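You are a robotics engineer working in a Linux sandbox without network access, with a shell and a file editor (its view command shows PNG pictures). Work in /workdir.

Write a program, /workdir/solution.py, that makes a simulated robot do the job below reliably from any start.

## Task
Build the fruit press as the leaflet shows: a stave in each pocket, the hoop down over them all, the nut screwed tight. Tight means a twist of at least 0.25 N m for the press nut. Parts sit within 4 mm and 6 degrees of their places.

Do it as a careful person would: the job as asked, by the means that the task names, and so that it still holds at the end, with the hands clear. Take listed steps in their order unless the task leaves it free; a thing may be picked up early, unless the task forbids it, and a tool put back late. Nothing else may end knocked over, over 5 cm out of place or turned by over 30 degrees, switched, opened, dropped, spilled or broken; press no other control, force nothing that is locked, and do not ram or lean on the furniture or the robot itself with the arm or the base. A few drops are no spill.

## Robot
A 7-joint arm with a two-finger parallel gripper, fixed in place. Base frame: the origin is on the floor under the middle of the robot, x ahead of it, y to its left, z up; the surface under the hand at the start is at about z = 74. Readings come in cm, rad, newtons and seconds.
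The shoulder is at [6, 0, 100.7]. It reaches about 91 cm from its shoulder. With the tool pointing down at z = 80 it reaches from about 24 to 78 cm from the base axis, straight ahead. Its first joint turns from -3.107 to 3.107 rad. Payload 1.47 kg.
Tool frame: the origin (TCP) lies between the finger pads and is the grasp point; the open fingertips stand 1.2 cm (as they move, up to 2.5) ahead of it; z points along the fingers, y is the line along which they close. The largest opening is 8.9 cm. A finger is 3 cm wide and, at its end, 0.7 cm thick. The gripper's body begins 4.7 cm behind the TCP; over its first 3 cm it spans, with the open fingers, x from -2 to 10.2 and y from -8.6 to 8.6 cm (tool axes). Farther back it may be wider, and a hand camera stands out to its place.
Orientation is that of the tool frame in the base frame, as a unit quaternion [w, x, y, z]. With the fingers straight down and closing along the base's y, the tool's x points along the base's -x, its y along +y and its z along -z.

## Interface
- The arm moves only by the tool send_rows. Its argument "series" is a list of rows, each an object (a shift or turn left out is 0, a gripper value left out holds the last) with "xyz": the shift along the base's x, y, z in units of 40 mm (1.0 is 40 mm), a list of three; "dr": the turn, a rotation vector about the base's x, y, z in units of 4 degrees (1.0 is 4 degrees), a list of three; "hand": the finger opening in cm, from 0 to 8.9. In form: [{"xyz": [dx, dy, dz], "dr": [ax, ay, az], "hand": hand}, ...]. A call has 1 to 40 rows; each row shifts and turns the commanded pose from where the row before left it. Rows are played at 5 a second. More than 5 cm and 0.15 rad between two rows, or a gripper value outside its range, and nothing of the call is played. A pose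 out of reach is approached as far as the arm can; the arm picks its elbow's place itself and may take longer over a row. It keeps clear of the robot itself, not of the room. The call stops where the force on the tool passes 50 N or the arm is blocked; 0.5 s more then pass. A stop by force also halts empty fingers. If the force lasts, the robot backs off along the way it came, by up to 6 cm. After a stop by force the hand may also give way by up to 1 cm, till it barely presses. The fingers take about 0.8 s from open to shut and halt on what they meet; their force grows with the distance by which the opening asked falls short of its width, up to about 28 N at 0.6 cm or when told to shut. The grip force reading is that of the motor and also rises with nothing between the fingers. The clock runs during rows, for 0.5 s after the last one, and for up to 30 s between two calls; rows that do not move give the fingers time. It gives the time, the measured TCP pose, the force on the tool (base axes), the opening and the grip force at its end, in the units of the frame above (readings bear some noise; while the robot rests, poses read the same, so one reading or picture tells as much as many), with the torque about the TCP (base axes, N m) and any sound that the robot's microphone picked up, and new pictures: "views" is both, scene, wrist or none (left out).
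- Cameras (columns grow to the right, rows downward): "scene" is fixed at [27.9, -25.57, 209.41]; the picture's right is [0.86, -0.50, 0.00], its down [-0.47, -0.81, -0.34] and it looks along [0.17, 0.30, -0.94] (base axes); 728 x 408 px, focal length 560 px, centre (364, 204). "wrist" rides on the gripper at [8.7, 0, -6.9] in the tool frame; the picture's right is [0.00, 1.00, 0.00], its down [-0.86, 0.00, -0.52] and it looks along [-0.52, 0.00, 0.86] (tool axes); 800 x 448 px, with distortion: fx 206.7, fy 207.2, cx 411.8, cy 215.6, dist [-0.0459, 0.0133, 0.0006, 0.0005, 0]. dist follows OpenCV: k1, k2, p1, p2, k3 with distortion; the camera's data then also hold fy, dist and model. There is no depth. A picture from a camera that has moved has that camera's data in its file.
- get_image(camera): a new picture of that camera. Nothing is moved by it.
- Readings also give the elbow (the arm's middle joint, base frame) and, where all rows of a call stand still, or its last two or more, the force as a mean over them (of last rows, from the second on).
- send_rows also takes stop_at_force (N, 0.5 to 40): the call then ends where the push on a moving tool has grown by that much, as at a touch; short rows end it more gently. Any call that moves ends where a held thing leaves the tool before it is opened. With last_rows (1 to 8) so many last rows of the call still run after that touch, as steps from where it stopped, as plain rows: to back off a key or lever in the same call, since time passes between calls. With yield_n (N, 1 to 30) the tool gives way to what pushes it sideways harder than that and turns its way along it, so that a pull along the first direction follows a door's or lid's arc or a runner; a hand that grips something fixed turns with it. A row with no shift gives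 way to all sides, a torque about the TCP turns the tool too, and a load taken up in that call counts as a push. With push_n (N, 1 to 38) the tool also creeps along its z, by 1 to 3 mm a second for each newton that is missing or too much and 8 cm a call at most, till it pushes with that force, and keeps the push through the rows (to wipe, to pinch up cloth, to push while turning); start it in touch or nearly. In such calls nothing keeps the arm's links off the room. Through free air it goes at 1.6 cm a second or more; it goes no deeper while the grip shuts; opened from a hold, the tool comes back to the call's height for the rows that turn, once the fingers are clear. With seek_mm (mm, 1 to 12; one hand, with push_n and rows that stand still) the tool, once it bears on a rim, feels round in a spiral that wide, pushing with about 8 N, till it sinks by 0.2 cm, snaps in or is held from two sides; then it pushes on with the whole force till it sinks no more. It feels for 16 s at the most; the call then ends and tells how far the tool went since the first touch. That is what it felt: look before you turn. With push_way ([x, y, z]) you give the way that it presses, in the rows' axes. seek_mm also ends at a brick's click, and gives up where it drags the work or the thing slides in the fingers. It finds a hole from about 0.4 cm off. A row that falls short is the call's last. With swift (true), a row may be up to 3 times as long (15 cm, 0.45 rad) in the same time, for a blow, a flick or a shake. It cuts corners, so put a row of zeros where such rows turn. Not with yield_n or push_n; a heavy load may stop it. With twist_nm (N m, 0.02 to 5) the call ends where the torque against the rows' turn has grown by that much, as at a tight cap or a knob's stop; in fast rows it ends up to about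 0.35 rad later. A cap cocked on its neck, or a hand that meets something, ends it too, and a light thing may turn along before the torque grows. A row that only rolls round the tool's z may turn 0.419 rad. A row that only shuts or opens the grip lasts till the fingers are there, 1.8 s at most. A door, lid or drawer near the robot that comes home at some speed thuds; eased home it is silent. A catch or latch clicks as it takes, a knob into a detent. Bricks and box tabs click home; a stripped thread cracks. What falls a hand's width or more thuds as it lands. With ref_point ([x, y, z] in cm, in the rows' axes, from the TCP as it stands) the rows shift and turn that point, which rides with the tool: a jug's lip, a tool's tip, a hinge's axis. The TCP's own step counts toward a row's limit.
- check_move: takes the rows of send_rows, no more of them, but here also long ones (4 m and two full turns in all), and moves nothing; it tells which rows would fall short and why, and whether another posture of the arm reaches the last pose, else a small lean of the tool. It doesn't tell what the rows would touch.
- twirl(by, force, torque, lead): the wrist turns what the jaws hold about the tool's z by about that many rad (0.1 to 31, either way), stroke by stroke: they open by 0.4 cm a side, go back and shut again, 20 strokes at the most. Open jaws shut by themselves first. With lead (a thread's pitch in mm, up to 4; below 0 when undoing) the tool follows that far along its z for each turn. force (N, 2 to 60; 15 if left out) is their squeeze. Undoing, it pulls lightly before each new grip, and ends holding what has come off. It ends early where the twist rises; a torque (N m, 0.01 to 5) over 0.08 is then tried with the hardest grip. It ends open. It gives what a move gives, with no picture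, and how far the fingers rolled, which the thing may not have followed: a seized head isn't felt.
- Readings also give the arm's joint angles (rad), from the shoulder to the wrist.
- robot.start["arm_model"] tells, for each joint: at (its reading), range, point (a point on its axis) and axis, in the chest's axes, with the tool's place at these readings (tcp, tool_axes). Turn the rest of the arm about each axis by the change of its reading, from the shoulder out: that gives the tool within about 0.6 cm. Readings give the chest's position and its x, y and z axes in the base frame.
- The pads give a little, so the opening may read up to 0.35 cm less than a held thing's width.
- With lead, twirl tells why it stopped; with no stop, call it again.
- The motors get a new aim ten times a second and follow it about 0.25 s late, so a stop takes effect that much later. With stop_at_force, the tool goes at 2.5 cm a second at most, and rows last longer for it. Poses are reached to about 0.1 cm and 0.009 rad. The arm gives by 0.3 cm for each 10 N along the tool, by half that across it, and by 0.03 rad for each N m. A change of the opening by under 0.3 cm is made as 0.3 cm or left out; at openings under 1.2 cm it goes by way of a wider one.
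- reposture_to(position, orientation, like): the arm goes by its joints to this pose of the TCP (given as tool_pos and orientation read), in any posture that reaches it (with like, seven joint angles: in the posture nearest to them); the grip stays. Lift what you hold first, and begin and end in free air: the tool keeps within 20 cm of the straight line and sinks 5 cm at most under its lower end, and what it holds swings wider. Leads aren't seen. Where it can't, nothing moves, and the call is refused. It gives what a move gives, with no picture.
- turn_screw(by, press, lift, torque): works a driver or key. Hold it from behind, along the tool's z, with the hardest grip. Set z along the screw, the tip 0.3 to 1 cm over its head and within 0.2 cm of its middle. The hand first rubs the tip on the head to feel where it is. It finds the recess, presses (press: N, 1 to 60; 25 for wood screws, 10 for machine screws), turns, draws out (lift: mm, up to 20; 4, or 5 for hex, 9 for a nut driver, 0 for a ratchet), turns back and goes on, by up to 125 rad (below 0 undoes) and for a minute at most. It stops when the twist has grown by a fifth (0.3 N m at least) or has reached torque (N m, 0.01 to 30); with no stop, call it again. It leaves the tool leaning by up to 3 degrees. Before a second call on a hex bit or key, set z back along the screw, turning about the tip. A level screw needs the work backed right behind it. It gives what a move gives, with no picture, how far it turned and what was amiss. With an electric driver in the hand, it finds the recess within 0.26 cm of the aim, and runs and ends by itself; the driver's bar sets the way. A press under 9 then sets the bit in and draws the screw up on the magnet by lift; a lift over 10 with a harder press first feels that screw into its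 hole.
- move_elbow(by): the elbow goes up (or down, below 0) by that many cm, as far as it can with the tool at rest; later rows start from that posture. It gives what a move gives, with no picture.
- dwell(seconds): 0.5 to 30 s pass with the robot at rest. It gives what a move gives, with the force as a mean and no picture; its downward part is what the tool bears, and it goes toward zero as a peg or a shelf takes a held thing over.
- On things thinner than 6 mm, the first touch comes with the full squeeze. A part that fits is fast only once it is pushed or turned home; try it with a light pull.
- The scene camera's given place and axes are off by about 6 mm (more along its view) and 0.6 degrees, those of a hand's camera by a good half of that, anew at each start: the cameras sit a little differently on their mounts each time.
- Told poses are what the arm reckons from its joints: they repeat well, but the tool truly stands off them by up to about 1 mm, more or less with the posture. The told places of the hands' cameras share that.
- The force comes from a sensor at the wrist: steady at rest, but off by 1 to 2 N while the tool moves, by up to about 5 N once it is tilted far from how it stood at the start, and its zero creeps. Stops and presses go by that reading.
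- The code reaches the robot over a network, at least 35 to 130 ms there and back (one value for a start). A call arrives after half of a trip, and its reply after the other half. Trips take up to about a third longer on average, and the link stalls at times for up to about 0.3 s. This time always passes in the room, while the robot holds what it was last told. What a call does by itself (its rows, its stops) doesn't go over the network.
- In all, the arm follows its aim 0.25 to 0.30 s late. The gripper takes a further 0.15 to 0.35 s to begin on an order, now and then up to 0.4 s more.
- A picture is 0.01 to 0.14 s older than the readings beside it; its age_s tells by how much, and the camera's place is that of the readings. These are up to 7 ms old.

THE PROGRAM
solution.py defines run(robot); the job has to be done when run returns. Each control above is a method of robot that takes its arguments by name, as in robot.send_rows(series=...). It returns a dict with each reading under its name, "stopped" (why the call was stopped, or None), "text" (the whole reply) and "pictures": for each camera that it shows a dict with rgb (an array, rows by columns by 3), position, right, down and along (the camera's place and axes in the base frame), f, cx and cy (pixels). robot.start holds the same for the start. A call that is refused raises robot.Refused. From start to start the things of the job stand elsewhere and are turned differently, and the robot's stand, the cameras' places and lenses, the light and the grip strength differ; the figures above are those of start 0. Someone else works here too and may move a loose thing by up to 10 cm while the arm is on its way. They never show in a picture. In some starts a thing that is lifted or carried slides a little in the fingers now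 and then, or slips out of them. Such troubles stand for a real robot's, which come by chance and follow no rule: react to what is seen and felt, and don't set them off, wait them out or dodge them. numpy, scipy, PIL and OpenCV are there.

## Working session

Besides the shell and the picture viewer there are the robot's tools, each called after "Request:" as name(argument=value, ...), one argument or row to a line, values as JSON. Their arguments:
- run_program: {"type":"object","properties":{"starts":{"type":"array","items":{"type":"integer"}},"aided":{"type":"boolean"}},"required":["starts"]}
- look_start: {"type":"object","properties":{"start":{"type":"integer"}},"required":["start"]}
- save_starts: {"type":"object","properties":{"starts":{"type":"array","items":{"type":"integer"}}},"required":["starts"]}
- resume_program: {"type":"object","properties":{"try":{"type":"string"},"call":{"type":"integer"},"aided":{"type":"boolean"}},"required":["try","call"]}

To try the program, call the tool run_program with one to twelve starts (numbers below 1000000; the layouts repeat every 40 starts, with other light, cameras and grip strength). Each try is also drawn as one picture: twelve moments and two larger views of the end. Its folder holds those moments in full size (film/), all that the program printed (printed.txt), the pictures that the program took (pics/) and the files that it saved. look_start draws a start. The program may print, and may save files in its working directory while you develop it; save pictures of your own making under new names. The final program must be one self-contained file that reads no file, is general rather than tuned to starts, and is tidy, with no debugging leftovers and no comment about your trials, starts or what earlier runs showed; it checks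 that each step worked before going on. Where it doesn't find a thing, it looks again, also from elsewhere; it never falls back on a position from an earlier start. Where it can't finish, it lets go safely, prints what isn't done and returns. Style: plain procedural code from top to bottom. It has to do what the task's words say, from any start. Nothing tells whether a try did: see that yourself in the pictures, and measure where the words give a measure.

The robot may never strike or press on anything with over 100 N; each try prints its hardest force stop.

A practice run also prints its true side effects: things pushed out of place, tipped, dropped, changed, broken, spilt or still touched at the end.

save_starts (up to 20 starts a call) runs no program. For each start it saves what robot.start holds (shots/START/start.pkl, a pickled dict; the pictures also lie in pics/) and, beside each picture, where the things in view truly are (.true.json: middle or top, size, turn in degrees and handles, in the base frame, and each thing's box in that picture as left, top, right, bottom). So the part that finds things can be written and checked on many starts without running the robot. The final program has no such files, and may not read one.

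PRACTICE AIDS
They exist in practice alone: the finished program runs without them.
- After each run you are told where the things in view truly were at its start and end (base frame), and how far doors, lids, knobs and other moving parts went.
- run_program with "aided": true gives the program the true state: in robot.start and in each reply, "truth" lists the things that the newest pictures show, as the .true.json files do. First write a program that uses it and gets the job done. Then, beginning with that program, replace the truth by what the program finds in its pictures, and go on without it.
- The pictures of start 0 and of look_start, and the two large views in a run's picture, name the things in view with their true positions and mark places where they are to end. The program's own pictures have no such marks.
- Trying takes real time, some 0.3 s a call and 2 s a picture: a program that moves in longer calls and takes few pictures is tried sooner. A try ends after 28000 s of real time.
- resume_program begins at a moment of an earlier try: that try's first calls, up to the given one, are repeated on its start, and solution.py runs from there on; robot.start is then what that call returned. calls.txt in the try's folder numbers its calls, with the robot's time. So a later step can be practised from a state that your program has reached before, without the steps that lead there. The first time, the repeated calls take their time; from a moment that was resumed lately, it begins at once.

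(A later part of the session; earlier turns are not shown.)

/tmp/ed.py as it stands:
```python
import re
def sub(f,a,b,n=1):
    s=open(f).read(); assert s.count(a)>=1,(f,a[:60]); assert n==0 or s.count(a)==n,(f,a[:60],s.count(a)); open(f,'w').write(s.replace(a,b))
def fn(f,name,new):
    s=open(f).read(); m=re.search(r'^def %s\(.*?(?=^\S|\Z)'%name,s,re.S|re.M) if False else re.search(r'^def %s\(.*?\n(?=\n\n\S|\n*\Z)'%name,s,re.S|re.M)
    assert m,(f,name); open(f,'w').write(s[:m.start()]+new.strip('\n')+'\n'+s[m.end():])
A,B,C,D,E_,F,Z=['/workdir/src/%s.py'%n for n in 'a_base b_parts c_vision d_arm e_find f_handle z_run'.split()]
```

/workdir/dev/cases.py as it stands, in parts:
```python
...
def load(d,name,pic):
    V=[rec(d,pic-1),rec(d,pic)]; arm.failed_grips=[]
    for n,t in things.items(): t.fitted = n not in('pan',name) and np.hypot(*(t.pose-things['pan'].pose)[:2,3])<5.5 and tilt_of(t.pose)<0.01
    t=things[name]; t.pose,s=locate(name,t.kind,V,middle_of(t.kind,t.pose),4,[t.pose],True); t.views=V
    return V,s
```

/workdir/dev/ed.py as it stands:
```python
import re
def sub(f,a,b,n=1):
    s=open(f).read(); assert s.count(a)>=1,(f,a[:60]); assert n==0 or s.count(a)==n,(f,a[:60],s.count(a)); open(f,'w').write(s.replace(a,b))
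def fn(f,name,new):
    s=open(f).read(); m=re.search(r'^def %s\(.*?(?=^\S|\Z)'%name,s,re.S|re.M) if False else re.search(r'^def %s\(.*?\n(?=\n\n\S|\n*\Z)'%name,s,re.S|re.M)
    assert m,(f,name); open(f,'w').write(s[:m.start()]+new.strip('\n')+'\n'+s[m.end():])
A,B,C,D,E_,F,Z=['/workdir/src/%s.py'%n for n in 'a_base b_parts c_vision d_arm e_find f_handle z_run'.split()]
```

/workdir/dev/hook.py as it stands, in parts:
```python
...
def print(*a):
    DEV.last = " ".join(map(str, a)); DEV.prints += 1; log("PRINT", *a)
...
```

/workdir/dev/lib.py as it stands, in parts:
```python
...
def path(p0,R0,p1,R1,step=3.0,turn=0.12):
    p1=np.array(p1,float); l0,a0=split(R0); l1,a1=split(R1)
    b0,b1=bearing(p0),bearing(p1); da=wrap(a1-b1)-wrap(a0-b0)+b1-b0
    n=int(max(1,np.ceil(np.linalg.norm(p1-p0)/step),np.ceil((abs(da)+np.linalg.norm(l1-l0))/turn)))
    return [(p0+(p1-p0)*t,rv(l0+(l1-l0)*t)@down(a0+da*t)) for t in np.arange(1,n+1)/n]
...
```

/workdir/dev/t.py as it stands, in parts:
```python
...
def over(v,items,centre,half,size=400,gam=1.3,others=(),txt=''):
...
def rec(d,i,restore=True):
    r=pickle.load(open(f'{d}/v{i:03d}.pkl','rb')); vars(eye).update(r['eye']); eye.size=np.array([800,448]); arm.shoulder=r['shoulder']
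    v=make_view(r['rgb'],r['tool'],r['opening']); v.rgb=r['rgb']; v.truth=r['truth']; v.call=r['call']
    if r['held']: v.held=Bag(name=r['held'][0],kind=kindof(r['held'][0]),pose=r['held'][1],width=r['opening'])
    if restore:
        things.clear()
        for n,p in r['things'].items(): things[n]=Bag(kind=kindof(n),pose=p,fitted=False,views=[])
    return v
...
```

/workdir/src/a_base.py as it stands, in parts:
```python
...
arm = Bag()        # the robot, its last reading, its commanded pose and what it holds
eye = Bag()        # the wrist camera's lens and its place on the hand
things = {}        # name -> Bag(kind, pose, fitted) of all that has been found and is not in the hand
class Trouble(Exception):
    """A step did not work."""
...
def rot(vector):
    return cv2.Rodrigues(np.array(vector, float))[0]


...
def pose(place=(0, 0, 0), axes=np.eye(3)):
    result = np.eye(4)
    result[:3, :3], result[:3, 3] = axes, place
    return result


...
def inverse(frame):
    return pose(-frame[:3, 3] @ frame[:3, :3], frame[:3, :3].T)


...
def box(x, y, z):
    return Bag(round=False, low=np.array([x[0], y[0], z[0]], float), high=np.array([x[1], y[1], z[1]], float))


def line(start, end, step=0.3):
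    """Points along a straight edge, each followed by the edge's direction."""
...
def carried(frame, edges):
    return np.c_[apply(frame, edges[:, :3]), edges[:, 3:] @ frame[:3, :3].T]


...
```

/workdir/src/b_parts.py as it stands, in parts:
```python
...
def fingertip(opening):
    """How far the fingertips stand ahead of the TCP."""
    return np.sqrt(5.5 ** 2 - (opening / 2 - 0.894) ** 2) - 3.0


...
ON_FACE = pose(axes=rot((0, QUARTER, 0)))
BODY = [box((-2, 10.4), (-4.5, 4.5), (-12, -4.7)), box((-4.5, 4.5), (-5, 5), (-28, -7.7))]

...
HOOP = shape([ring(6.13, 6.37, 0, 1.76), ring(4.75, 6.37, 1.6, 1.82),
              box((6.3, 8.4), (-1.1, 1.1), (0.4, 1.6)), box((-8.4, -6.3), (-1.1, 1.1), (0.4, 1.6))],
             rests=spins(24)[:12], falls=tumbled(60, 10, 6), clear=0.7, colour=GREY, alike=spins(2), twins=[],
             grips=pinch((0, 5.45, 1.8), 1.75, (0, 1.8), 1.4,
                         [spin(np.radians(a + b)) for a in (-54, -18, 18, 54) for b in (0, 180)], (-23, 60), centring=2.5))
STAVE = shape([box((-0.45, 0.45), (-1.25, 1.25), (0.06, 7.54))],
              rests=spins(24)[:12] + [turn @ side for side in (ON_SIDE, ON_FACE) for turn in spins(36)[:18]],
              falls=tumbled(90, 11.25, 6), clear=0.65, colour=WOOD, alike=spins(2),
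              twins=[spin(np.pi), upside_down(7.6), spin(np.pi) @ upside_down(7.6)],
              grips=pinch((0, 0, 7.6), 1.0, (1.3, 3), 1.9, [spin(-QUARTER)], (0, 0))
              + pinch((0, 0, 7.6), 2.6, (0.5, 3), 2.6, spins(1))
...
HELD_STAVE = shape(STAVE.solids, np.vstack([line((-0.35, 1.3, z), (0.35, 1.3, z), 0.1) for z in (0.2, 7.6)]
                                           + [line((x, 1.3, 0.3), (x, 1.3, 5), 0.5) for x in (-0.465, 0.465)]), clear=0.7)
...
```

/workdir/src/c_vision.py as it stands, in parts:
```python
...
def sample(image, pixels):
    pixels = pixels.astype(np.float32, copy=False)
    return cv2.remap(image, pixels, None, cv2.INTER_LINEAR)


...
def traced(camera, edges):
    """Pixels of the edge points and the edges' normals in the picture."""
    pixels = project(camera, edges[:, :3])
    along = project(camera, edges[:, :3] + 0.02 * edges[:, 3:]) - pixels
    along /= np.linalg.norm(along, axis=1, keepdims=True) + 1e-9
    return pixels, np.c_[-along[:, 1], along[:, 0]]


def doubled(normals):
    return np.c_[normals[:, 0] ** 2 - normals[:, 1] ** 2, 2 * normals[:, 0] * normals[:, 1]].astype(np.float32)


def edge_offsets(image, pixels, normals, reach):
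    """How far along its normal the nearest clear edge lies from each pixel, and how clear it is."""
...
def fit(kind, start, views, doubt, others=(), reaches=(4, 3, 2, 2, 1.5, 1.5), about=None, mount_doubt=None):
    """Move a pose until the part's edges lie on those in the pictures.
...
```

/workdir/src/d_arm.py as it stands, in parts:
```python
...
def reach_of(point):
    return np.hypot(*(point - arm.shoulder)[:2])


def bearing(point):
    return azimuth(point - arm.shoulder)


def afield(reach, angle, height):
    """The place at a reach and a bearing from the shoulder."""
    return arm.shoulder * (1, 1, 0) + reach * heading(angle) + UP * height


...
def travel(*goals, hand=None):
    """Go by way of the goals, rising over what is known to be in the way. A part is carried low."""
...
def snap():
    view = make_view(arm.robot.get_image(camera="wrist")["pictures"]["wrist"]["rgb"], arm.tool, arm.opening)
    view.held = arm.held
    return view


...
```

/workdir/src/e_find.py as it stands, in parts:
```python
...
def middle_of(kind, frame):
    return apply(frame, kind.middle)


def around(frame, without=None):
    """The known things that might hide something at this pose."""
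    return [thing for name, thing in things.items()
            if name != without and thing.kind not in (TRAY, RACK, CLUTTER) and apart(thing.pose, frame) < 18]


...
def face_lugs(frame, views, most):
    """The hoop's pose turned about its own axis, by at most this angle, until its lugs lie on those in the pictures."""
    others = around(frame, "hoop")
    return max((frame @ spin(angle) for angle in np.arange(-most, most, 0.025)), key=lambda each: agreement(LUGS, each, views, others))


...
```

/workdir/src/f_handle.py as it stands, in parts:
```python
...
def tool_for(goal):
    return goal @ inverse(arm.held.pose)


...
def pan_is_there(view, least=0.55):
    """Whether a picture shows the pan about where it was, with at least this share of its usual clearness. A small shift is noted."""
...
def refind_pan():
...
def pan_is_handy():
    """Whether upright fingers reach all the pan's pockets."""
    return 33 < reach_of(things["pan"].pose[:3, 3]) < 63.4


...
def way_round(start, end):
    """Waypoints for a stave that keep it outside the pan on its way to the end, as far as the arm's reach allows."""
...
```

```bash
cd /workdir && sed -n 290,520p src/f_handle.py; cat src/z_run.py
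```

```text
def hover(seat, above):
    """Carry the held part to a pose given from its seat, and look at how it and the pan stand."""
    for least in (0.78, 0.65, 0.55):
        if not pan_is_handy():
            raise Trouble("the pan has been moved out of reach")
        goal = things["pan"].pose @ above @ seat
        way = way_round(arm.tool @ arm.held.pose, goal) if arm.held.kind is STAVE else [goal]
        travel(*[tool_for(each) for each in way])
        view = snap()
        if pan_is_there(view, least):
            measure_held(view)
            return
        refind_pan()
    raise Trouble("the pan does not stay in its place")


def insert(goal, mouth, entry, offsets, force):
    """Lower the held part until it is `entry` cm into an opening at the height `mouth`, trying beside it where it lands on the edge."""
    for offset in offsets:
        aim = shifted(goal, offset + UP * (mouth - goal[2, 3]))
        above = tool_for(shifted(aim, 0.45 * UP))
        go(shifted(arm.aim, UP * max(0, above[2, 3] - arm.aim[2, 3])), above, step=1.5)
        settle(above, arm.held.pose[:3, 3])
        feel(tool_for(shifted(aim, -UP * (entry + 0.3))), force, 0.12)
        if held_height() < mouth - entry:
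            return
    go(shifted(arm.aim, UP))
    raise Trouble("it does not go in")


def lower(height, force):
    """Slide the entered part on down to a height, as far as it goes with a light push."""
    for _ in range(2):
        if not feel(shifted(arm.aim, UP * (height - held_height())), force, 0.25) or held_height() < height + 0.3:
            return


def spiral(step):
    return [np.zeros(3)] + [turns * step * heading(2 * np.pi * k / count) for turns, count in ((1, 6), (2, 10)) for k in range(count)]


def touch(name, kind, seat):
    """Press lightly on a part's top with the fingertips, astride the spindle if it is on that, and note whether it sits in its place."""
    goal = things["pan"].pose @ seat
    opening, above = (0, 1.9) if kind is STAVE else (2.0, 3.4)
    upright = rot(-lean_and_roll(arm.aim)[0]) @ arm.aim[:3, :3]
    top = pose(goal[:3, 3] + UP * (2 * kind.middle[2] + fingertip(opening)), upright)
    go(shifted(top, above * UP), hand=opening)
    settle(shifted(top, above * UP), within=0.15)
    touched = feel(shifted(top, -0.5 * UP), 4, 0.25)
    if touched and arm.tool[2, 3] > top[2, 3] + 0.25:
        feel(shifted(top, -0.5 * UP), 12, 0.15)
    proud = arm.tool[2, 3] - top[2, 3]
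    go(shifted(top, (above + 0.6) * UP))
    if not touched:
        raise Trouble("it is not in its place")
    things[name] = Bag(kind=kind, pose=shifted(goal, UP * proud * (proud > 0.3)), fitted=proud <= 0.3, views=[])
    if proud > 0.3:
        raise Trouble("it stands proud")


def put_stave(seat):
    """Bring a stave in from outside the ring, between its neighbours, and down into its pocket."""
    name, outward = arm.held.name, seat[:3, 3] * (1, 1, 0) / 5.2
    hover(seat, pose(5.3 * outward + 2.4 * UP))
    goal = things["pan"].pose @ seat
    outward = things["pan"].pose[:3, :3] @ outward
    along, offset = np.cross(UP, outward), (arm.tool @ arm.held.pose - goal)[:3, 3]
    over = shifted(goal, UP * max(offset[2], 2.4))
    go(tool_for(shifted(over, offset @ outward * outward)), step=1.2)
    if feel(tool_for(over), 8, 0.5) or (offset[2] > 3.5 and feel(tool_for(shifted(goal, 2.4 * UP)), 6, 0.4)):
        raise Trouble("it does not pass between its neighbours")
    insert(goal, goal[2, 3] + 1.7, 0.4, [a * along + b * outward for b in (0, 0.2, -0.2) for a in (0, 0.14, -0.14, 0.28, -0.28)], 10)
    lower(goal[2, 3] + 0.05, 10)
    let_go(0.6, 3.8)
    touch(name, STAVE, seat)


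def sits(kind, frame, goal, within):
    """Whether a part at this pose is in its place. Only the hoop can lie there turned the wrong way."""
    square = kind is not HOOP or min(angle_between(frame, goal @ turn) for turn in kind.alike) < 0.08
    return square and abs(frame[2, 2]) > 0.995 and np.linalg.norm(middle_of(kind, frame) - middle_of(kind, goal)) < within


def see_seated(name, kind, seat):
    """Look whether a part that was just let go sits in its place, and note where it is."""
    goal = things["pan"].pose @ seat
    view, others = snap(), around(goal)
    doubt = (0.08, 0.08, 0.5, 0.02, 0.02, 0.1)
    fits = [fit(kind, shifted(goal, UP * lift), [view], doubt, others) for lift in np.arange(0, SPINDLE_TOP - seat[2, 3], 0.6)]
    frame, mark = max(fits, key=lambda entry: entry[1] + 0.05 * (apart(entry[0], goal) < 0.6))
    if mark < 0.5 * kind.clear:
        raise Trouble("it is not on the press")
    frame = face_lugs(frame, [view], 0.35) if kind is HOOP else frame
    good = sits(kind, frame, goal, 0.25 + 0.025 * apart(goal, view.tool @ eye.mount))
    things[name] = Bag(kind=kind, pose=goal if good else frame, fitted=good, views=[])
    if not good:
        raise Trouble("it does not sit right")


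def put_hoop(seat):
    hover(seat, pose(UP * (SPINDLE_TOP + 0.9 - seat[2, 3])))
    goal = things["pan"].pose @ seat
    go(tool_for(shifted(goal, UP * (held_height() - goal[2, 3]))))
    insert(goal, goal[2, 3] + 1.6, 0.6, spiral(0.2), 4)
    lower(goal[2, 3], 5)
    let_go(1.0, 5)
    see_seated("hoop", HOOP, seat)


def thread_on(seat, entry):
    """Lower the held part over the spindle's tip."""
    for _ in range(3):
        hover(seat, pose(UP * (SPINDLE_TOP + 0.9 - seat[2, 3])))
        insert(things["pan"].pose @ seat, TABLE + SPINDLE_TOP, entry, spiral(0.15), 5)
        if pan_is_there(snap()):
            return
        go(shifted(arm.aim, 2 * UP))
    raise Trouble("the pan does not stay in its place")


def put_on_spindle(seat):
    """Take a part down the spindle as far as the hand has room; from there it slides."""
    name, kind = arm.held.name, arm.held.kind
    thread_on(seat, 0.8)
    goal = things["pan"].pose @ seat
    room = dip(terrain(), tool_for(goal), hand_skin(round(arm.opening, 1), round(arm.opening + 0.9, 1)))
    lower(goal[2, 3] + max(0.05, min(room + 0.3, SPINDLE_TOP - seat[2, 3] - 1)), 7)
    let_go(0.9, 5)
    if kind in (SPACER, WASHER):
        touch(name, kind, seat)
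    else:
        see_seated(name, kind, seat)


# ---------------------------------------------------------------- screwing the nut down

NUT_SEAT = TABLE + 13.0     # the height of the nut's underside when it bears on the washer
LAST_ROLL = -1.7            # the wrist's roll at the end of a stroke
TIGHT = 0.55                # N m: the twist asked for, with a margin


def over_spindle(roll, tips):
    """The tool over the spindle with its fingertips at a height."""
    centre = things["pan"].pose[:3, 3]
    return pose((*centre[:2], tips + fingertip(3.0)), attitude(bearing(centre) + roll))


def turned(angle):
    """The commanded pose turned about the upright axis of the held nut."""
    axis = pose((arm.aim @ arm.held.pose)[:3, 3])
    return axis @ spin(angle) @ inverse(axis) @ arm.aim


def stroke(last_roll=LAST_ROLL):
    """Turn the nut until the wrist has this roll, pressing lightly. True where the twist has begun to rise."""
    sweep = last_roll - lean_and_roll(arm.aim)[1]
    return play([turned(angle) for angle in np.linspace(0, sweep, int(abs(sweep) / 0.14) + 2)[1:]], push_n=5, twist_nm=0.2)


def start_nut(seat):
    thread_on(seat, 0.3)
    stroke()


def see_nut():
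    """Let go of the nut and look from above how it stands on the spindle. None where it is not there."""
    arm.held = None
    set_hand(4.3)
    go(over_spindle(lean_and_roll(arm.aim)[1], TABLE + SPINDLE_TOP + 2.8))
    view, top = snap(), things["pan"].pose @ pose((0, 0, SPINDLE_TOP - 1))
    guesses = [shifted(top @ turn, UP * lift) for turn in spins(36)[:18] for lift in (-0.4, 0.2)]
    guess = max(guesses, key=lambda frame: agreement(NUT, frame, [view]))
    nut, mark = fit(NUT, guess, [view], (0.05, 0.05, 0.5, 0.01, 0.01, 0.2))
    return nut if mark > 0.5 * NUT.clear else None


def regrip(nut):
    """Turn the wrist back and grip the nut's hub across its wings."""
    roll = LAST_ROLL + 0.8 + (azimuth(nut[:3, 0]) - bearing(nut[:3, 3]) - LAST_ROLL - 0.8) % np.pi
    tool = over_spindle(roll, TABLE + SPINDLE_TOP - 0.8)
    go(shifted(tool, 3.6 * UP))
    if feel(tool, 6, 0.4) and apart(arm.tool, tool) > 0.5:
        raise Trouble("the fingers met its wings")
    settle(tool)
    set_hand(0)
    if abs(arm.opening - 3.0) > 0.4:
        raise Trouble("the fingers missed it")
    arm.held = Bag(name="nut", kind=NUT, pose=inverse(arm.tool) @ pose(nut[:3, 3], rot(UP * azimuth(tool[:3, 0]))), width=arm.opening)


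def tighten():
    """Turn on in small steps until the wrist feels the nut's twist. False where it does not come."""
    while lean_and_roll(arm.aim)[1] > LAST_ROLL - 0.2:
        play([turned(-0.05)] * 3)
        if arm.torque[2] > TIGHT:
            return True
    return False


def screw_down():
    """Turn the nut, stroke by stroke, until it is tight on the washer. False where it has come off the spindle."""
    tight = False
    for _ in range(40):
        try:
            nut = see_nut()
            if nut is None:
                refind_pan()
                travel(over_spindle(0, TABLE + SPINDLE_TOP + 2.8))
                nut = see_nut()
            if nut is None:
                return False
            down = nut[2, 3] < NUT_SEAT + 0.4
            if tight and down:
                return True
            tight = False
            regrip(nut)
            if stroke():
                if down:
                    tight = tighten()
                else:
                    stroke(2.2)
        except Trouble as trouble:
            print(f"nut: {trouble}")
    raise Trouble("the nut does not screw down")

# ---------------------------------------------------------------- the job

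ATTEMPTS = 20       # for each part


def withdraw():
    """After a mishap, open fingers that hold nothing a little, and rise."""
    with suppress(Trouble):
        if not arm.held:
            set_hand(min(arm.opening + 1.0, 8.9))
            go(shifted(arm.aim, 6 * UP), step=1.0)


def found_on_press(name, kind, seat):
    """Look, and if need be feel, whether a part that was lost over the pan has dropped into it."""
    centre = things["pan"].pose[:3, 3]
    if not pan_is_there(look(centre + 4 * UP, 30, pitch=0.3), 0.7):
        refind_pan()
    if not inspect(name, kind, things["pan"].pose @ seat, 0.85) and kind in (SPACER, WASHER) and pan_is_handy():
        with suppress(Trouble):
            travel(over_spindle(0, TABLE + SPINDLE_TOP + 3))
            touch(name, kind, seat)
    return name in things


def track(name, kind, seat, last_seen, sure):
    """Make sure where a part is, and whether it is in its place already."""
    for board, looks in ((things["rack"], BARE_RACK), (things["tray"], TRAY)):
        if not sure and lies_on(board, last_seen, 5):
            follow_board(board, looks)
    if name in things and not (sure and things[name].views):
        inspect(name, kind, things[name].pose)
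    if name not in things and not (np.hypot(*(last_seen - things["pan"].pose[:3, 3])[:2]) < 10 and found_on_press(name, kind, seat)):
        find(name, kind, last_seen)
    things[name].fitted = kind is not NUT and sits(kind, things[name].pose, things["pan"].pose @ seat, 0.35)


def prepare():
    for _ in range(3):
        try:
            return survey()
        except Trouble as trouble:
            print(f"looking round: {trouble}")
            withdraw()
    raise Trouble("the parts were not all found, so nothing has been built")


def install(name, kind, seat, put):
    """Bring one part to its seat (a pose in the pan's frame), starting over after a mishap."""
    last_seen, sure, misses, stuck = things["pan"].pose[:3, 3], True, 0, 0
    arm.failed_grips = []
    for _ in range(ATTEMPTS):
        try:
            if arm.held and (misses > 1 or arm.held.name != name or not pan_is_handy()):
                put_aside()
            if arm.held:
                refind_pan()
            else:
                if not pan_is_handy():
                    fetch_pan()
                if name in things:
                    last_seen = middle_of(kind, things[name].pose)
                track(name, kind, seat, last_seen, sure)
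                if things[name].fitted:
                    return
                choice = plan(name, seat)
                if not choice:
                    stuck += 1
                    drag(name)
                    continue
                frame, grip, goal, to_seat = choice
                place, misses = inverse(things["pan"].pose) @ goal, 0 if to_seat else 2
                take(name, frame, grip)
                if not to_seat:
                    set_down(goal)
                    continue
            put(place)
            return
        except Trouble as trouble:
            print(f"{name}: {trouble}")
            last_seen, sure, misses = arm.tool[:3, 3], False, misses + 1
            withdraw()
            if stuck > 3:
                break
    raise Trouble(f"the {name} is not in its place")


def fill_pocket(seat):
    """Put the loose stave that is nearest to the pan into a pocket; if that fails, the next one."""
    names = [name for name in STAVES if name not in press()]
    names.sort(key=lambda name: apart(things[name].pose, things["pan"].pose) if name in things else 0)
    for name in names[:3]:
        with suppress(Trouble):
            return install(name, STAVE, seat, put_stave)
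    raise Trouble("a pocket is still without its stave")


def fit_nut():
    for _ in range(3):
        pan = things["pan"].pose
        install("nut", NUT, spin(bearing(pan[:3, 3]) + 1.5 - azimuth(pan[:3, 0])) @ pose((0, 0, NUT_SEAT - TABLE)), start_nut)
        if screw_down():
            return
        print("nut: it has come off the spindle")
    raise Trouble("the nut does not stay on the spindle")


def run(robot):
    try:
        wake(robot)
        prepare()
        install("strainer", STRAINER, pose((0, 0, 3.4)), put_on_spindle)
        install("plate", PLATE, pose((0, 0, 4.8)), put_on_spindle)
        for turn in spins(10):
            fill_pocket(turn @ pose((5.2, 0, 3.4)))
        install("hoop", HOOP, pose((0, 0, 9.4)), put_hoop)
        install("spacer", SPACER, pose((0, 0, 9.0)), put_on_spindle)
        install("washer", WASHER, pose((0, 0, 12.2)), put_on_spindle)
        fit_nut()
        print("The press is built.")
    except (Trouble, Missing) as trouble:
        print(f"Not done: {trouble}. On the pan so far: {', '.join(press()[1:]) or 'nothing'}.")
        with suppress(Trouble):
            if arm.held:
                put_aside()
    withdraw()
```

```bash
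cd /workdir && cat dev/t.py dev/hook.py dev/show.sh dev/build.sh; ls dev; ls -d tries/* 2>/dev/null | tail -30; ls
```

```text
import sys,glob,pickle,time,numpy as np,cv2
sys.path.insert(0,'/workdir/dev')
import cam as C
exec("".join(open(f).read() for f in sorted(glob.glob("/workdir/src/[a-z]_*.py"))),globals())
np.set_printoptions(precision=3,suppress=True,linewidth=170)
def qpose(r):
    q=r['orientation']; return pose(r['tool_pos'],Rotation.from_quat([q[1],q[2],q[3],q[0]]).as_matrix())
def oldview(f):
    c=C.load(f); v=make_view(c['rgb'],qpose(c['last']),c['last']['gripper_width']); v.rgb=c['rgb']; v.truth=c['truth']
    eye.f,eye.fy,eye.cx,eye.cy,eye.dist=c['f'],c['fy'],c['cx'],c['cy'],[float(x) for x in c['dist']]
    return v
NOM=pose((8.69,0,-6.95),Rotation.from_matrix(np.array([[0,1,0],[-0.856,0,-0.517],[-0.517,0,0.856]]).T).as_matrix())
x4=np.load('/workdir/dev/cal4.npy'); M4=NOM@pose(x4[:3],rot(-x4[3:6]))
def over(v,items,centre,half,size=400,gam=1.3,others=(),txt=''):
    cam=v.tool@eye.mount; u=project(cam,np.array(centre,float)); d=max(3,apply(inverse(cam),np.array(centre,float))[2]); s=size/(2*half*eye.f/d)
    M=np.array([[s,0,size/2-s*u[0]],[0,s,size/2-s*u[1]]])
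    im=cv2.warpAffine(np.ascontiguousarray(v.rgb[:,:,::-1]),M,(size,size),flags=cv2.INTER_CUBIC); im=(255*(im/255.)**(1/gam)).astype(np.uint8)
    for kind,fr in items:
        P=outline(kind,fr,v,others)[:,:3] if hasattr(kind,'solids') else apply(fr,kind[:,:3])
        for p in project(cam,P)*s+M[:,2]: cv2.circle(im,(int(round(p[0]*4)),int(round(p[1]*4))),4,(0,255,0),-1,cv2.LINE_AA,2)
    if txt: cv2.putText(im,txt,(3,14),0,0.5,(0,255,255),1)
    return im
def ypr(f): return np.r_[f[:3,3],np.degrees(azimuth(f[:3,0])),np.degrees(tilt_of(f))].round(2)
def groupfit(kind,groups,frame,V,others=(),reach=1.5,its=6):
    "groups: name->(fn(a,b)->edges,a,b); fits a,b of each with the pose fixed"
    out={}
    for name,(fn,*x) in groups.items():
        x=np.array(x,float)
        for it in range(its):
            A=np.eye(len(x))*4.; b=np.zeros(len(x)); cl=[]; rs=[]
            for i,v in enumerate(V):
                fr=frame[i] if isinstance(frame,list) else frame
                cam=v.tool@eye.mount; E=fn(*x)
                k2=Bag(solids=kind.solids,edges=np.c_[E]); vis=outline(k2,fr,v,others); m=(np.abs(E[:,None,:]-vis[None]).sum(2)<1e-9).any(1) if len(vis) else np.zeros(len(E),bool)
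                if m.sum()<3: continue
                px,n=traced(cam,carried(fr,E[m])); off,c=edge_offsets(v.image,px,n,reach)
                J=[]
                for k in range(len(x)):
                    E2=fn(*(x+1e-3*np.eye(len(x))[k])); J.append(((project(cam,apply(fr,E2[m,:3]))-px)*n).sum(1)/1e-3 if len(E2)==len(E) else 0*off)
                J=np.array(J).T; w=c/(1+(off/0.7)**2); A+=J.T@(w[:,None]*J); b+=J.T@(w*off); cl.append(c); rs.append(off[c>0.5])
            x+=np.linalg.solve(A,b)
        rs=np.concatenate(rs); out[name]=x; print(name,x,'clear',np.concatenate(cl).mean().round(2),'mad',np.median(np.abs(rs)).round(2),len(rs))
    return out
KN={'clutter':CLUTTER,'pan':PAN,'rack':RACK,'tray':TRAY,**PARTS}
def kindof(n): return STAVE if 'stave' in n else KN[n]
def rec(d,i,restore=True):
    r=pickle.load(open(f'{d}/v{i:03d}.pkl','rb')); vars(eye).update(r['eye']); eye.size=np.array([800,448]); arm.shoulder=r['shoulder']
    v=make_view(r['rgb'],r['tool'],r['opening']); v.rgb=r['rgb']; v.truth=r['truth']; v.call=r['call']
    if r['held']: v.held=Bag(name=r['held'][0],kind=kindof(r['held'][0]),pose=r['held'][1],width=r['opening'])
    if restore:
        things.clear()
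        for n,p in r['things'].items(): things[n]=Bag(kind=kindof(n),pose=p,fitted=False,views=[])
    return v
def why(name):
    thing=things[name]; kind=thing.kind; heights=terrain(0.25,without=[name])
    frames=[thing.pose]+[thing.pose@t for t in kind.twins]; ch=[(f,g) for f in frames for g in kind.grips]
    tools=np.array([f@g.tool for f,g in ch]); c=strain(tools)+strain(tools@pose(-7*UP)); ok=np.where(c<np.inf)[0]
    sk={w:hand_skin(w,min(w+1.6,8.9)) for w in {g.width for g in kind.grips}}
    d=np.array([dip(heights,tools[i],sk[ch[i][1].width]) for i in ok]); print(name,len(ch),len(ok),'clear',(d<-0.04).sum(),np.sort(d)[:3],sorted({(ch[i][1].width,round(np.degrees(ch[i][1].pitch))) for i in ok[d<-0.04]}),len(free_spots(kind,thing.pose[:3,3],heights)))
    return ch,ok[d<-0.04],sk,heights

# ================= development hook (not part of the final program)
import pickle, time, builtins, json
DEV = Bag(n=0, truth=None, log=open("log.txt", "w"), t0=time.time(), sim=0, calls=0, quiet=False, prints=0, last='')
np.set_printoptions(precision=2, suppress=True, linewidth=200)
def log(*a):
    builtins.print(f"[{DEV.calls} {DEV.sim:.0f}s]", *a, file=DEV.log, flush=True)
def ypr(f): return np.r_[f[:3, 3], np.degrees(azimuth(f[:3, 0])), np.degrees(tilt_of(f))].round(2)
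class Spy:
    def __init__(s, robot): s._r = robot; s.start = robot.start; s.Refused = robot.Refused
    def __getattr__(s, name):
        f = getattr(s._r, name)
        def call(**kw):
            if name == "send_rows" and globals().get("meddle"): kw = meddle(kw)
            r = f(**kw); DEV.calls += 1; DEV.sim = r.get("time_s", DEV.sim)
            if name == "get_image":
                DEV.truth = r.get("truth")
                rec = dict(rgb=r["pictures"]["wrist"]["rgb"], tool=arm.tool, opening=arm.opening, truth=DEV.truth, eye=dict(vars(eye)), shoulder=arm.shoulder,
                           things={k: t.pose for k, t in things.items()}, held=arm.held and (arm.held.name, arm.held.pose), call=DEV.calls)
                pickle.dump(rec, open(f"v{DEV.n:03d}.pkl", "wb")); log("pic", DEV.n); DEV.n += 1
            elif "tool_pos" in r:
                heard = [l for l in r["text"].split("\n") if "heard" in l]
                log(" ", name, len(kw.get("series", [])), {k: v for k, v in kw.items() if k not in ("series", "like", "position", "orientation")} or "", r["tool_pos"], "F", r["force"], "T", r["wrist_torque"], "w", r["gripper_width"], "J", np.round(r["joint angles"], 1), (r["stopped"] or "")[:60], *heard)
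            return r
        return call
def print(*a):
    DEV.last = " ".join(map(str, a)); DEV.prints += 1; log("PRINT", *a)
_fit = fit
KINDS = {id(v): k for k, v in list(globals().items()) if isinstance(v, Bag) and hasattr(v, "solids")}
def fit(kind, start, views, *a, **k):
    f, m = _fit(kind, start, views, *a, **k)
    if not DEV.quiet: log("    fit", KINDS.get(id(kind)), len(views), ypr(start), "->", ypr(f), round(float(m), 2))
    return f, m
def _trace(n):
    f = globals()[n]
    def g(*a, **k):
        log("STEP", n, a[0] if a and isinstance(a[0], str) else ""); return f(*a, **k)
    globals()[n] = g
for _n in "install insert lower touch set_down put_aside fetch_pan refind_pan find inspect grasp hover let_go see_seated regrip see_nut found_on_press drag untwist".split():
    if _n != "untwist": _trace(_n)
_locate = sightings
def sightings(name, kind, views, place, radius, *a, **k):
    DEV.quiet = True; t = time.time()
    try: res = _locate(name, kind, views, place, radius, *a, **k); f, m = res[0]
    finally: DEV.quiet = False
    tr = ""
    if f is not None and DEV.truth:
        mid = middle_of(kind, f); key = name.split()[0]
        c = [t_ for t_ in DEV.truth if key in t_["name"] and "board" not in t_["name"]]
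        if c: b = min(c, key=lambda t_: np.linalg.norm(mid - t_["centre"])); tr = f"truth off {np.linalg.norm(mid - b['centre']):.2f} tilt {b['tilt']}"
    log("LOCATE", name, radius, f is not None and ypr(f), round(float(m), 2), f"{time.time() - t:.0f}s", tr, "next", [round(float(x[1]), 2) for x in res[1:3]]); return res
_plan = plan
def plan(name, seat):
    r = _plan(name, seat)
    if r: log("PLAN", name, ypr(r[0]), "w", r[1].width, "pitch", round(np.degrees(r[1].pitch)), "goal", ypr(r[2]), r[3])
    return r
_fm = fit_mount
def fit_mount(g, v):
    DEV.quiet = True; f = _fm(g, v); DEV.quiet = False
    log("    fit PAN 6", ypr(f), np.round([agreement(PAN, f, [x]) for x in v], 2)); return f
_run = run
def run(robot):
    try: _run(Spy(robot))
    except Exception:
        import traceback; print(traceback.format_exc()[-400:])
    builtins.print(DEV.last, "| prints", DEV.prints, "sim", DEV.sim, "calls", DEV.calls, "pics", DEV.n, "real", round(time.time() - DEV.t0))
show () 
{ 
    awk -F'[[ ]' -v a=$2 -v b=$3 '$2>=a && $2<=b' runs/$1/log.txt | grep -v "fit PAN" | sed -E "s/ +/ /g; s/send_rows/sr/; s/\{.stop_at_force.: ([0-9.]+)\}/f\1/; s/ T \[[^]]*\]//; s/\[ /[/g; s/ \]/]/g; s/stopped in row ([0-9]+): the force.*/STOP\1/" | cut -c1-150
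}
#!/bin/bash
# build.sh [extra files...]: concatenates the sources, extras and the dev hook
cd /workdir; cat src/[a-z]_*.py "$@" dev/hook.py > solution.py; python3 -c "import ast;ast.parse(open('solution.py').read())"
M4.npy
_state.py
ba.py
base.py
bench.pkl
bench.py
bench.sh
benchshow.py
build.sh
cal4.npy
calib.py
cam.py
cases.py
cmp.py
ed.py
hook.py
hoopyaw.py
kin.py
lg.sh
lib.py
mkbench.py
mot.py
pics.py
rep.py
replay.py
replay.sh
resume.py
run_drag.py
run_drop.py
run_elbow.py
run_nut.py
run_survey.py
sheet0.png
sheet1.png
sheet2.png
sheet3.png
sheet4.png
show.py
show.sh
state.py
t.py
tab.py
tint.pkl
tint.py
v.png
v2.png
dev
pics
runs
shots
solution.py
src
start0
```

```bash
cd /workdir && ls runs | tail -22; cat > /tmp/marks.py <<'E'
exec(open('/workdir/dev/t.py').read())
import os
out=[]
for d in sys.argv[1:]:
    row=[]
    for f in sorted(glob.glob(d+'/v*.pkl')):
        r=pickle.load(open(f,'rb'))
        if not r['held'] or 'stave' not in r['held'][0]: continue
        i=int(f[-7:-4]); v=rec(d,i)
        pan=things['pan'].pose; fr=v.tool@v.held.pose
        if fr[2,3]>88 or np.hypot(*(fr-pan)[:2,3])>12: continue
        pads=v.tool@pose((0,0,fingertip(v.held.width)-0.8))
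        f2,m=fit(HELD_STAVE,fr,[v],(0.2,0.03,0.15,0.01,0.02,0.003),around(fr),reaches=(5,4,3,2),about=pads)
        row.append(f"{m:.2f}"+(f"(v{i} r{np.hypot(*(fr-pan)[:2,3]):.1f} z{fr[2,3]:.1f})" if m<0.56 else ''))
    print(os.path.basename(d),' '.join(row),flush=True)
E
python3 /tmp/marks.py runs/023_* runs/024_*
```

```text
022_start2
022_start33
022_start34
022_start9
023_start41
023_start45
023_start47
023_start50
023_start51
023_start53
023_start55
023_start56
023_start57
023_start58
023_start59
023_start60
024_start10
024_start13
024_start16
024_start19
024_start20
024_start5
023_start41 0.75 0.74 0.74 0.76 0.69 0.65 0.72 0.74 0.70 0.71
023_start45 0.74 0.74 0.72 0.77 0.66 0.72 0.75 0.72 0.77 0.71
023_start47 0.77 0.69 0.78 0.78 0.76 0.77 0.70 0.73 0.74 0.76
023_start50 0.80 0.77 0.75 0.81 0.79 0.16(v130 r10.5 z79.8) 0.79 0.58 0.40(v150 r10.4 z79.8) 0.55(v152 r10.4 z79.8) 0.70 0.68 0.75 0.75 0.74 0.70
023_start51 0.74 0.78 0.78 0.78 0.75 0.79 0.72 0.78 0.44(v40 r8.5 z79.8) 0.57
023_start53 0.76 0.80 0.78 0.76 0.79 0.78 0.73 0.75 0.71 0.78
023_start55 0.79 0.70 0.75 0.76 0.77 0.77 0.80 0.74 0.75 0.79
023_start56 0.81 0.76 0.76 0.67 0.78 0.75 0.75 0.67 0.68 0.76
023_start57 0.73 0.63 0.78 0.75 0.77 0.68 0.73 0.68 0.66 0.75
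023_start58 0.74 0.77 0.78 0.72 0.72 0.76 0.77 0.71 0.76 0.77
023_start59 0.77 0.64 0.75 0.66 0.36(v32 r6.1 z85.6) 0.64 0.79 0.76 0.76 0.63
023_start60 0.66 0.71 0.80 0.77 0.79 0.76 0.69 0.75 0.73 0.78
024_start10 0.77 0.60 0.73 0.80 0.75 0.75 0.75 0.75 0.75 0.71
024_start13 0.74 0.78 0.75 0.76 0.77 0.77 0.69 0.73 0.69 0.70
024_start16 0.64 0.78 0.76 0.74 0.74 0.72 0.76 0.71 0.68 0.75 0.79
024_start19 0.76 0.70 0.77 0.70 0.25(v65 r6.0 z85.6) 0.43(v71 r6.2 z85.6) 0.50(v79 r6.2 z85.6) 0.51(v81 r7.1 z79.8) 0.77 0.74 0.75 0.78
024_start20 0.76 0.76 0.78 0.79 0.80 0.77 0.77 0.70 0.72 0.79
024_start5 0.70 0.77 0.66 0.73 0.74 0.69 0.75 0.68 0.74 0.64
```

```bash
cd /workdir && cat > /tmp/mk2.py <<'E'
exec(open('/workdir/dev/t.py').read())
ims=[]
for d,i in (('023_start59',32),('024_start19',65),('024_start19',71),('024_start19',81),('023_start51',40),('023_start50',150)):
    v=rec('runs/'+d,i); fr=v.tool@v.held.pose
    a=over(v,[],middle_of(STAVE,fr),5,300,txt=f'{d} {i}'); b=over(v,[(HELD_STAVE,fr)],middle_of(STAVE,fr),5,300)
    ims.append(np.vstack([a,b]))
cv2.imwrite('/tmp/m.png',np.hstack(ims))
E
python3 /tmp/mk2.py
```

```text
(no output)
```

View /tmp/m.png

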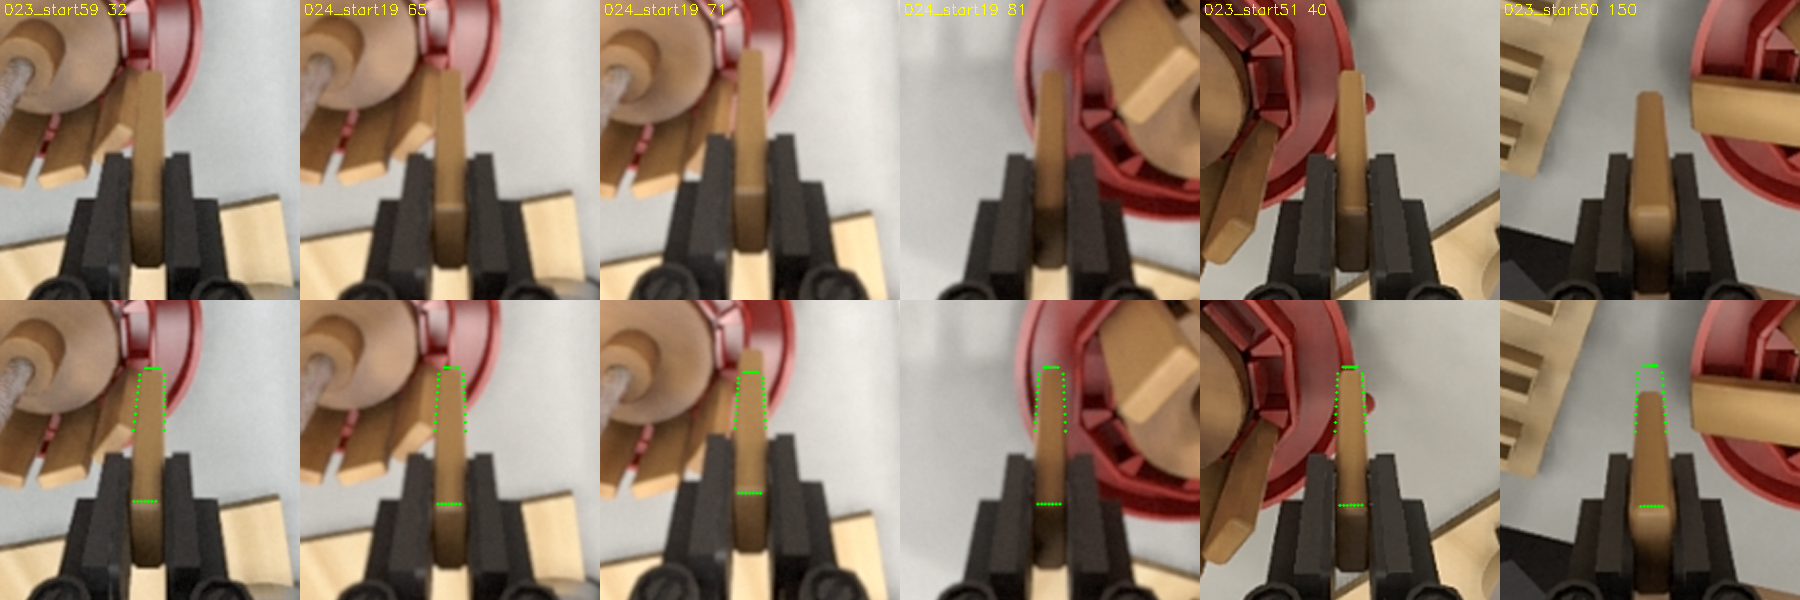

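```bash
cd /workdir && cat > /tmp/marks2.py <<'E'
exec(open('/workdir/dev/t.py').read())
import os
V=[]
for d in sorted(glob.glob('runs/023_*')+glob.glob('runs/024_*')):
    for f in sorted(glob.glob(d+'/v*.pkl')):
        r=pickle.load(open(f,'rb'))
        if not r['held'] or 'stave' not in r['held'][0]: continue
        fr=r['tool']@r['held'][1]; pan=r['things']['pan']
        if fr[2,3]>88 or np.hypot(*(fr-pan)[:2,3])>12: continue
        V.append((d,int(f[-7:-4])))
pickle.dump(V,open('/tmp/hov.pkl','wb'))
rows=[]
for d,i in V:
    v=rec(d,i); fr=v.tool@v.held.pose
    pads=v.tool@pose((0,0,fingertip(v.held.width)-0.8))
    f2,m=fit(HELD_STAVE,fr,[v],(0.2,0.03,0.15,0.01,0.02,0.003),around(fr),reaches=(5,4,3,2),about=pads)
    E=HELD_STAVE.edges; cam=v.tool@eye.mount
    px,n=traced(cam,carried(f2,E)); off,cl=edge_offsets(v.image,px,n,2.5); ag=(sample(v.fine,px[None])[0]*doubled(n)).sum(1)
    g=[slice(0,7),slice(7,14),slice(14,23),slice(23,32)]
    dl=(inverse(pads)@f2-inverse(pads)@fr)
    rows.append([m]+[np.median(off[s]) for s in g]+[ag[s].mean() for s in g]+[v.opening if hasattr(v,'opening') else v.held.width])
    if m<0.6: print(d[5:],i,np.round(rows[-1],2),'dx,dy,dz',dl[:3,3].round(2))
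R=np.array(rows); print(len(E)); print(np.percentile(R,[5,25,50,75,95],axis=0))
E
python3 /tmp/marks2.py
```

```text
023_start50 130 [ 0.16 -0.57  0.32 -0.56 -0.36 -0.17  0.17  0.35  0.33  1.03] dx,dy,dz [0.07 0.06 0.01]
023_start50 149 [ 0.58  0.04  0.08  0.44 -0.45  0.93 -0.27  0.97  0.9   0.99] dx,dy,dz [-0.03  0.   -0.08]
023_start50 150 [ 0.4   0.01 -0.13  0.12  0.06 -0.49  0.9   0.56  0.77  0.99] dx,dy,dz [-0.03  0.    0.01]
023_start50 152 [ 0.55  0.95  0.1   1.1  -0.79 -0.13  0.53  0.99  0.94  0.99] dx,dy,dz [ 0.3  -0.03 -0.03]
023_start51 40 [ 0.44 -0.    0.04 -0.61  0.41  0.42 -0.27  0.9   0.77  1.  ] dx,dy,dz [-0.19  0.06  0.04]
023_start51 42 [ 0.57 -0.02  0.01 -0.25 -0.02  0.42  0.22  0.84  0.99  1.  ] dx,dy,dz [-0.13  0.01 -0.02]
023_start59 32 [ 0.36  0.12 -0.06  0.04  0.04  0.06  0.29  0.41  0.82  0.99] dx,dy,dz [-0.12 -0.04  0.  ]
024_start19 65 [ 0.25 -0.69 -0.02 -0.26  0.45 -0.23  0.12  0.41  0.7   1.01] dx,dy,dz [ 0.04 -0.    0.01]
024_start19 71 [ 0.43 -0.58  0.05  0.13  0.01 -0.32  0.67  0.58  0.9   1.01] dx,dy,dz [ 0.01  0.02 -0.03]
024_start19 79 [ 0.5  -0.05  0.06 -0.13  0.45  0.48  0.68  0.39  0.78  1.01] dx,dy,dz [ 0.01 -0.01 -0.07]
024_start19 81 [ 0.51 -0.03 -0.   -0.01  0.28  0.17  0.58  0.71  0.81  1.01] dx,dy,dz [-0.1  -0.08 -0.02]
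32
[[ 0.571 -0.195 -0.145 -0.292 -0.252  0.418  0.137  0.781  0.776  0.99 ]
 [ 0.705 -0.063 -0.025 -0.075 -0.086  0.748  0.613  0.897  0.934  0.99 ]
 [ 0.747 -0.03   0.014  0.032 -0.017  0.859  0.721  0.964  0.961  0.99 ]
 [ 0.771 -0.     0.042  0.136  0.064  0.889  0.788  0.975  0.974  1.   ]
 [ 0.792  0.077  0.159  0.36   0.209  0.914  0.862  0.984  0.984  1.01 ]]
```

```bash
cd /workdir && cp -r src /tmp/src_024 && cat > /tmp/e1.py <<'E'
exec(open('/workdir/dev/ed.py').read())
sub(B,"box((-4.5, 4.5), (-5, 5), (-28, -7.7))","box((-5.7, 4.5), (-5.7, 5.7), (-28, -7.4))")

fn(F,'measure_held','''
def hang(view):
    """Fit how the part sits between the pads, which leave it free to slide and to swing about the closing line.

    Returns its pose in the tool frame, and its mark as a share of a clear one.
    """
    held = arm.held
    pads = view.tool @ pose((0, 0, fingertip(held.width) - 0.8))
    kind, doubt = held.kind, (0.3, 0.05, 0.3, 0.02, 0.05, 0.08 if held.kind is HOOP else 0.02)
    if kind is STAVE:
        kind, doubt = HELD_STAVE, (0.2, 0.03, 0.15, 0.01, 0.02, 0.003)
    start = view.tool @ held.pose
    frame, mark = fit(kind, start, [view], doubt, around(start), reaches=(5, 4, 3, 2), about=pads)
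    for swing in sorted(np.arange(-12, 13) * 0.125, key=abs):
        if mark > 0.8 * kind.clear:
            break
        for x, z in product((0, -0.4, 0.4), (0, -0.4, 0.4, 0.8, 1.2)):
            moved = pads @ pose((x, 0, z), rot((0, swing, 0))) @ inverse(pads) @ start
            other, other_mark = fit(kind, moved, [view], doubt, around(start), reaches=(6, 4, 3, 2, 2), about=pads)
            if other_mark > mark + 0.05 and (abs(swing) < 0.2 or other_mark > 0.7 * kind.clear):
                frame, mark = other, other_mark
    return inverse(view.tool) @ (face_lugs(frame, [view], 0.35) if kind is HOOP else frame), mark / kind.clear
''')

fn(F,'hover','''
def bring(goal):
    way = way_round(arm.tool @ arm.held.pose, goal) if arm.held.kind is STAVE else [goal]
    travel(*[tool_for(each) for each in way])


def measure_held(view, goal):
    """Note how the part brought to this goal sits in the hand. A stave that shows poorly there is looked at beside the pan."""
    held, centre = arm.held, things["pan"].pose[:3, 3]
    in_hand, share = hang(view)
    if held.kind is STAVE and share < 0.8:
        bring(pose(afield(reach_of(centre) + np.copysign(13, 46 - reach_of(centre)), bearing(centre), goal[2, 3]), goal[:3, :3]))
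        in_hand, share = max((in_hand, share), hang(snap()), key=lambda entry: entry[1])
        if share < 0.5:
            raise Trouble("it does not hang in the fingers as it should")
        held.pose = in_hand
        bring(goal)
    held.pose = in_hand
    if np.dot(in_hand[:3, 2], held.first_pose[:3, 2]) < np.cos(0.3):
        raise Trouble("it has swung round in the fingers")


def hover(seat, above):
    """Carry the held part to a pose given from its seat, and look at how it and the pan stand."""
    for least in (0.78, 0.65, 0.55):
        if not pan_is_handy():
            raise Trouble("the pan has been moved out of reach")
        goal = things["pan"].pose @ above @ seat
        bring(goal)
        view = snap()
        if pan_is_there(view, least):
            return measure_held(view, goal)
        refind_pan()
    raise Trouble("the pan does not stay in its place")
''')
E
python3 /tmp/e1.py; grep -n "measure_held\|hang(" src/*.py
```

```text
src/f_handle.py:154:def hang(view):
src/f_handle.py:294:def measure_held(view, goal):
src/f_handle.py:297:    in_hand, share = hang(view)
src/f_handle.py:300:        in_hand, share = max((in_hand, share), hang(snap()), key=lambda entry: entry[1])
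src/f_handle.py:319:            return measure_held(view, goal)
```

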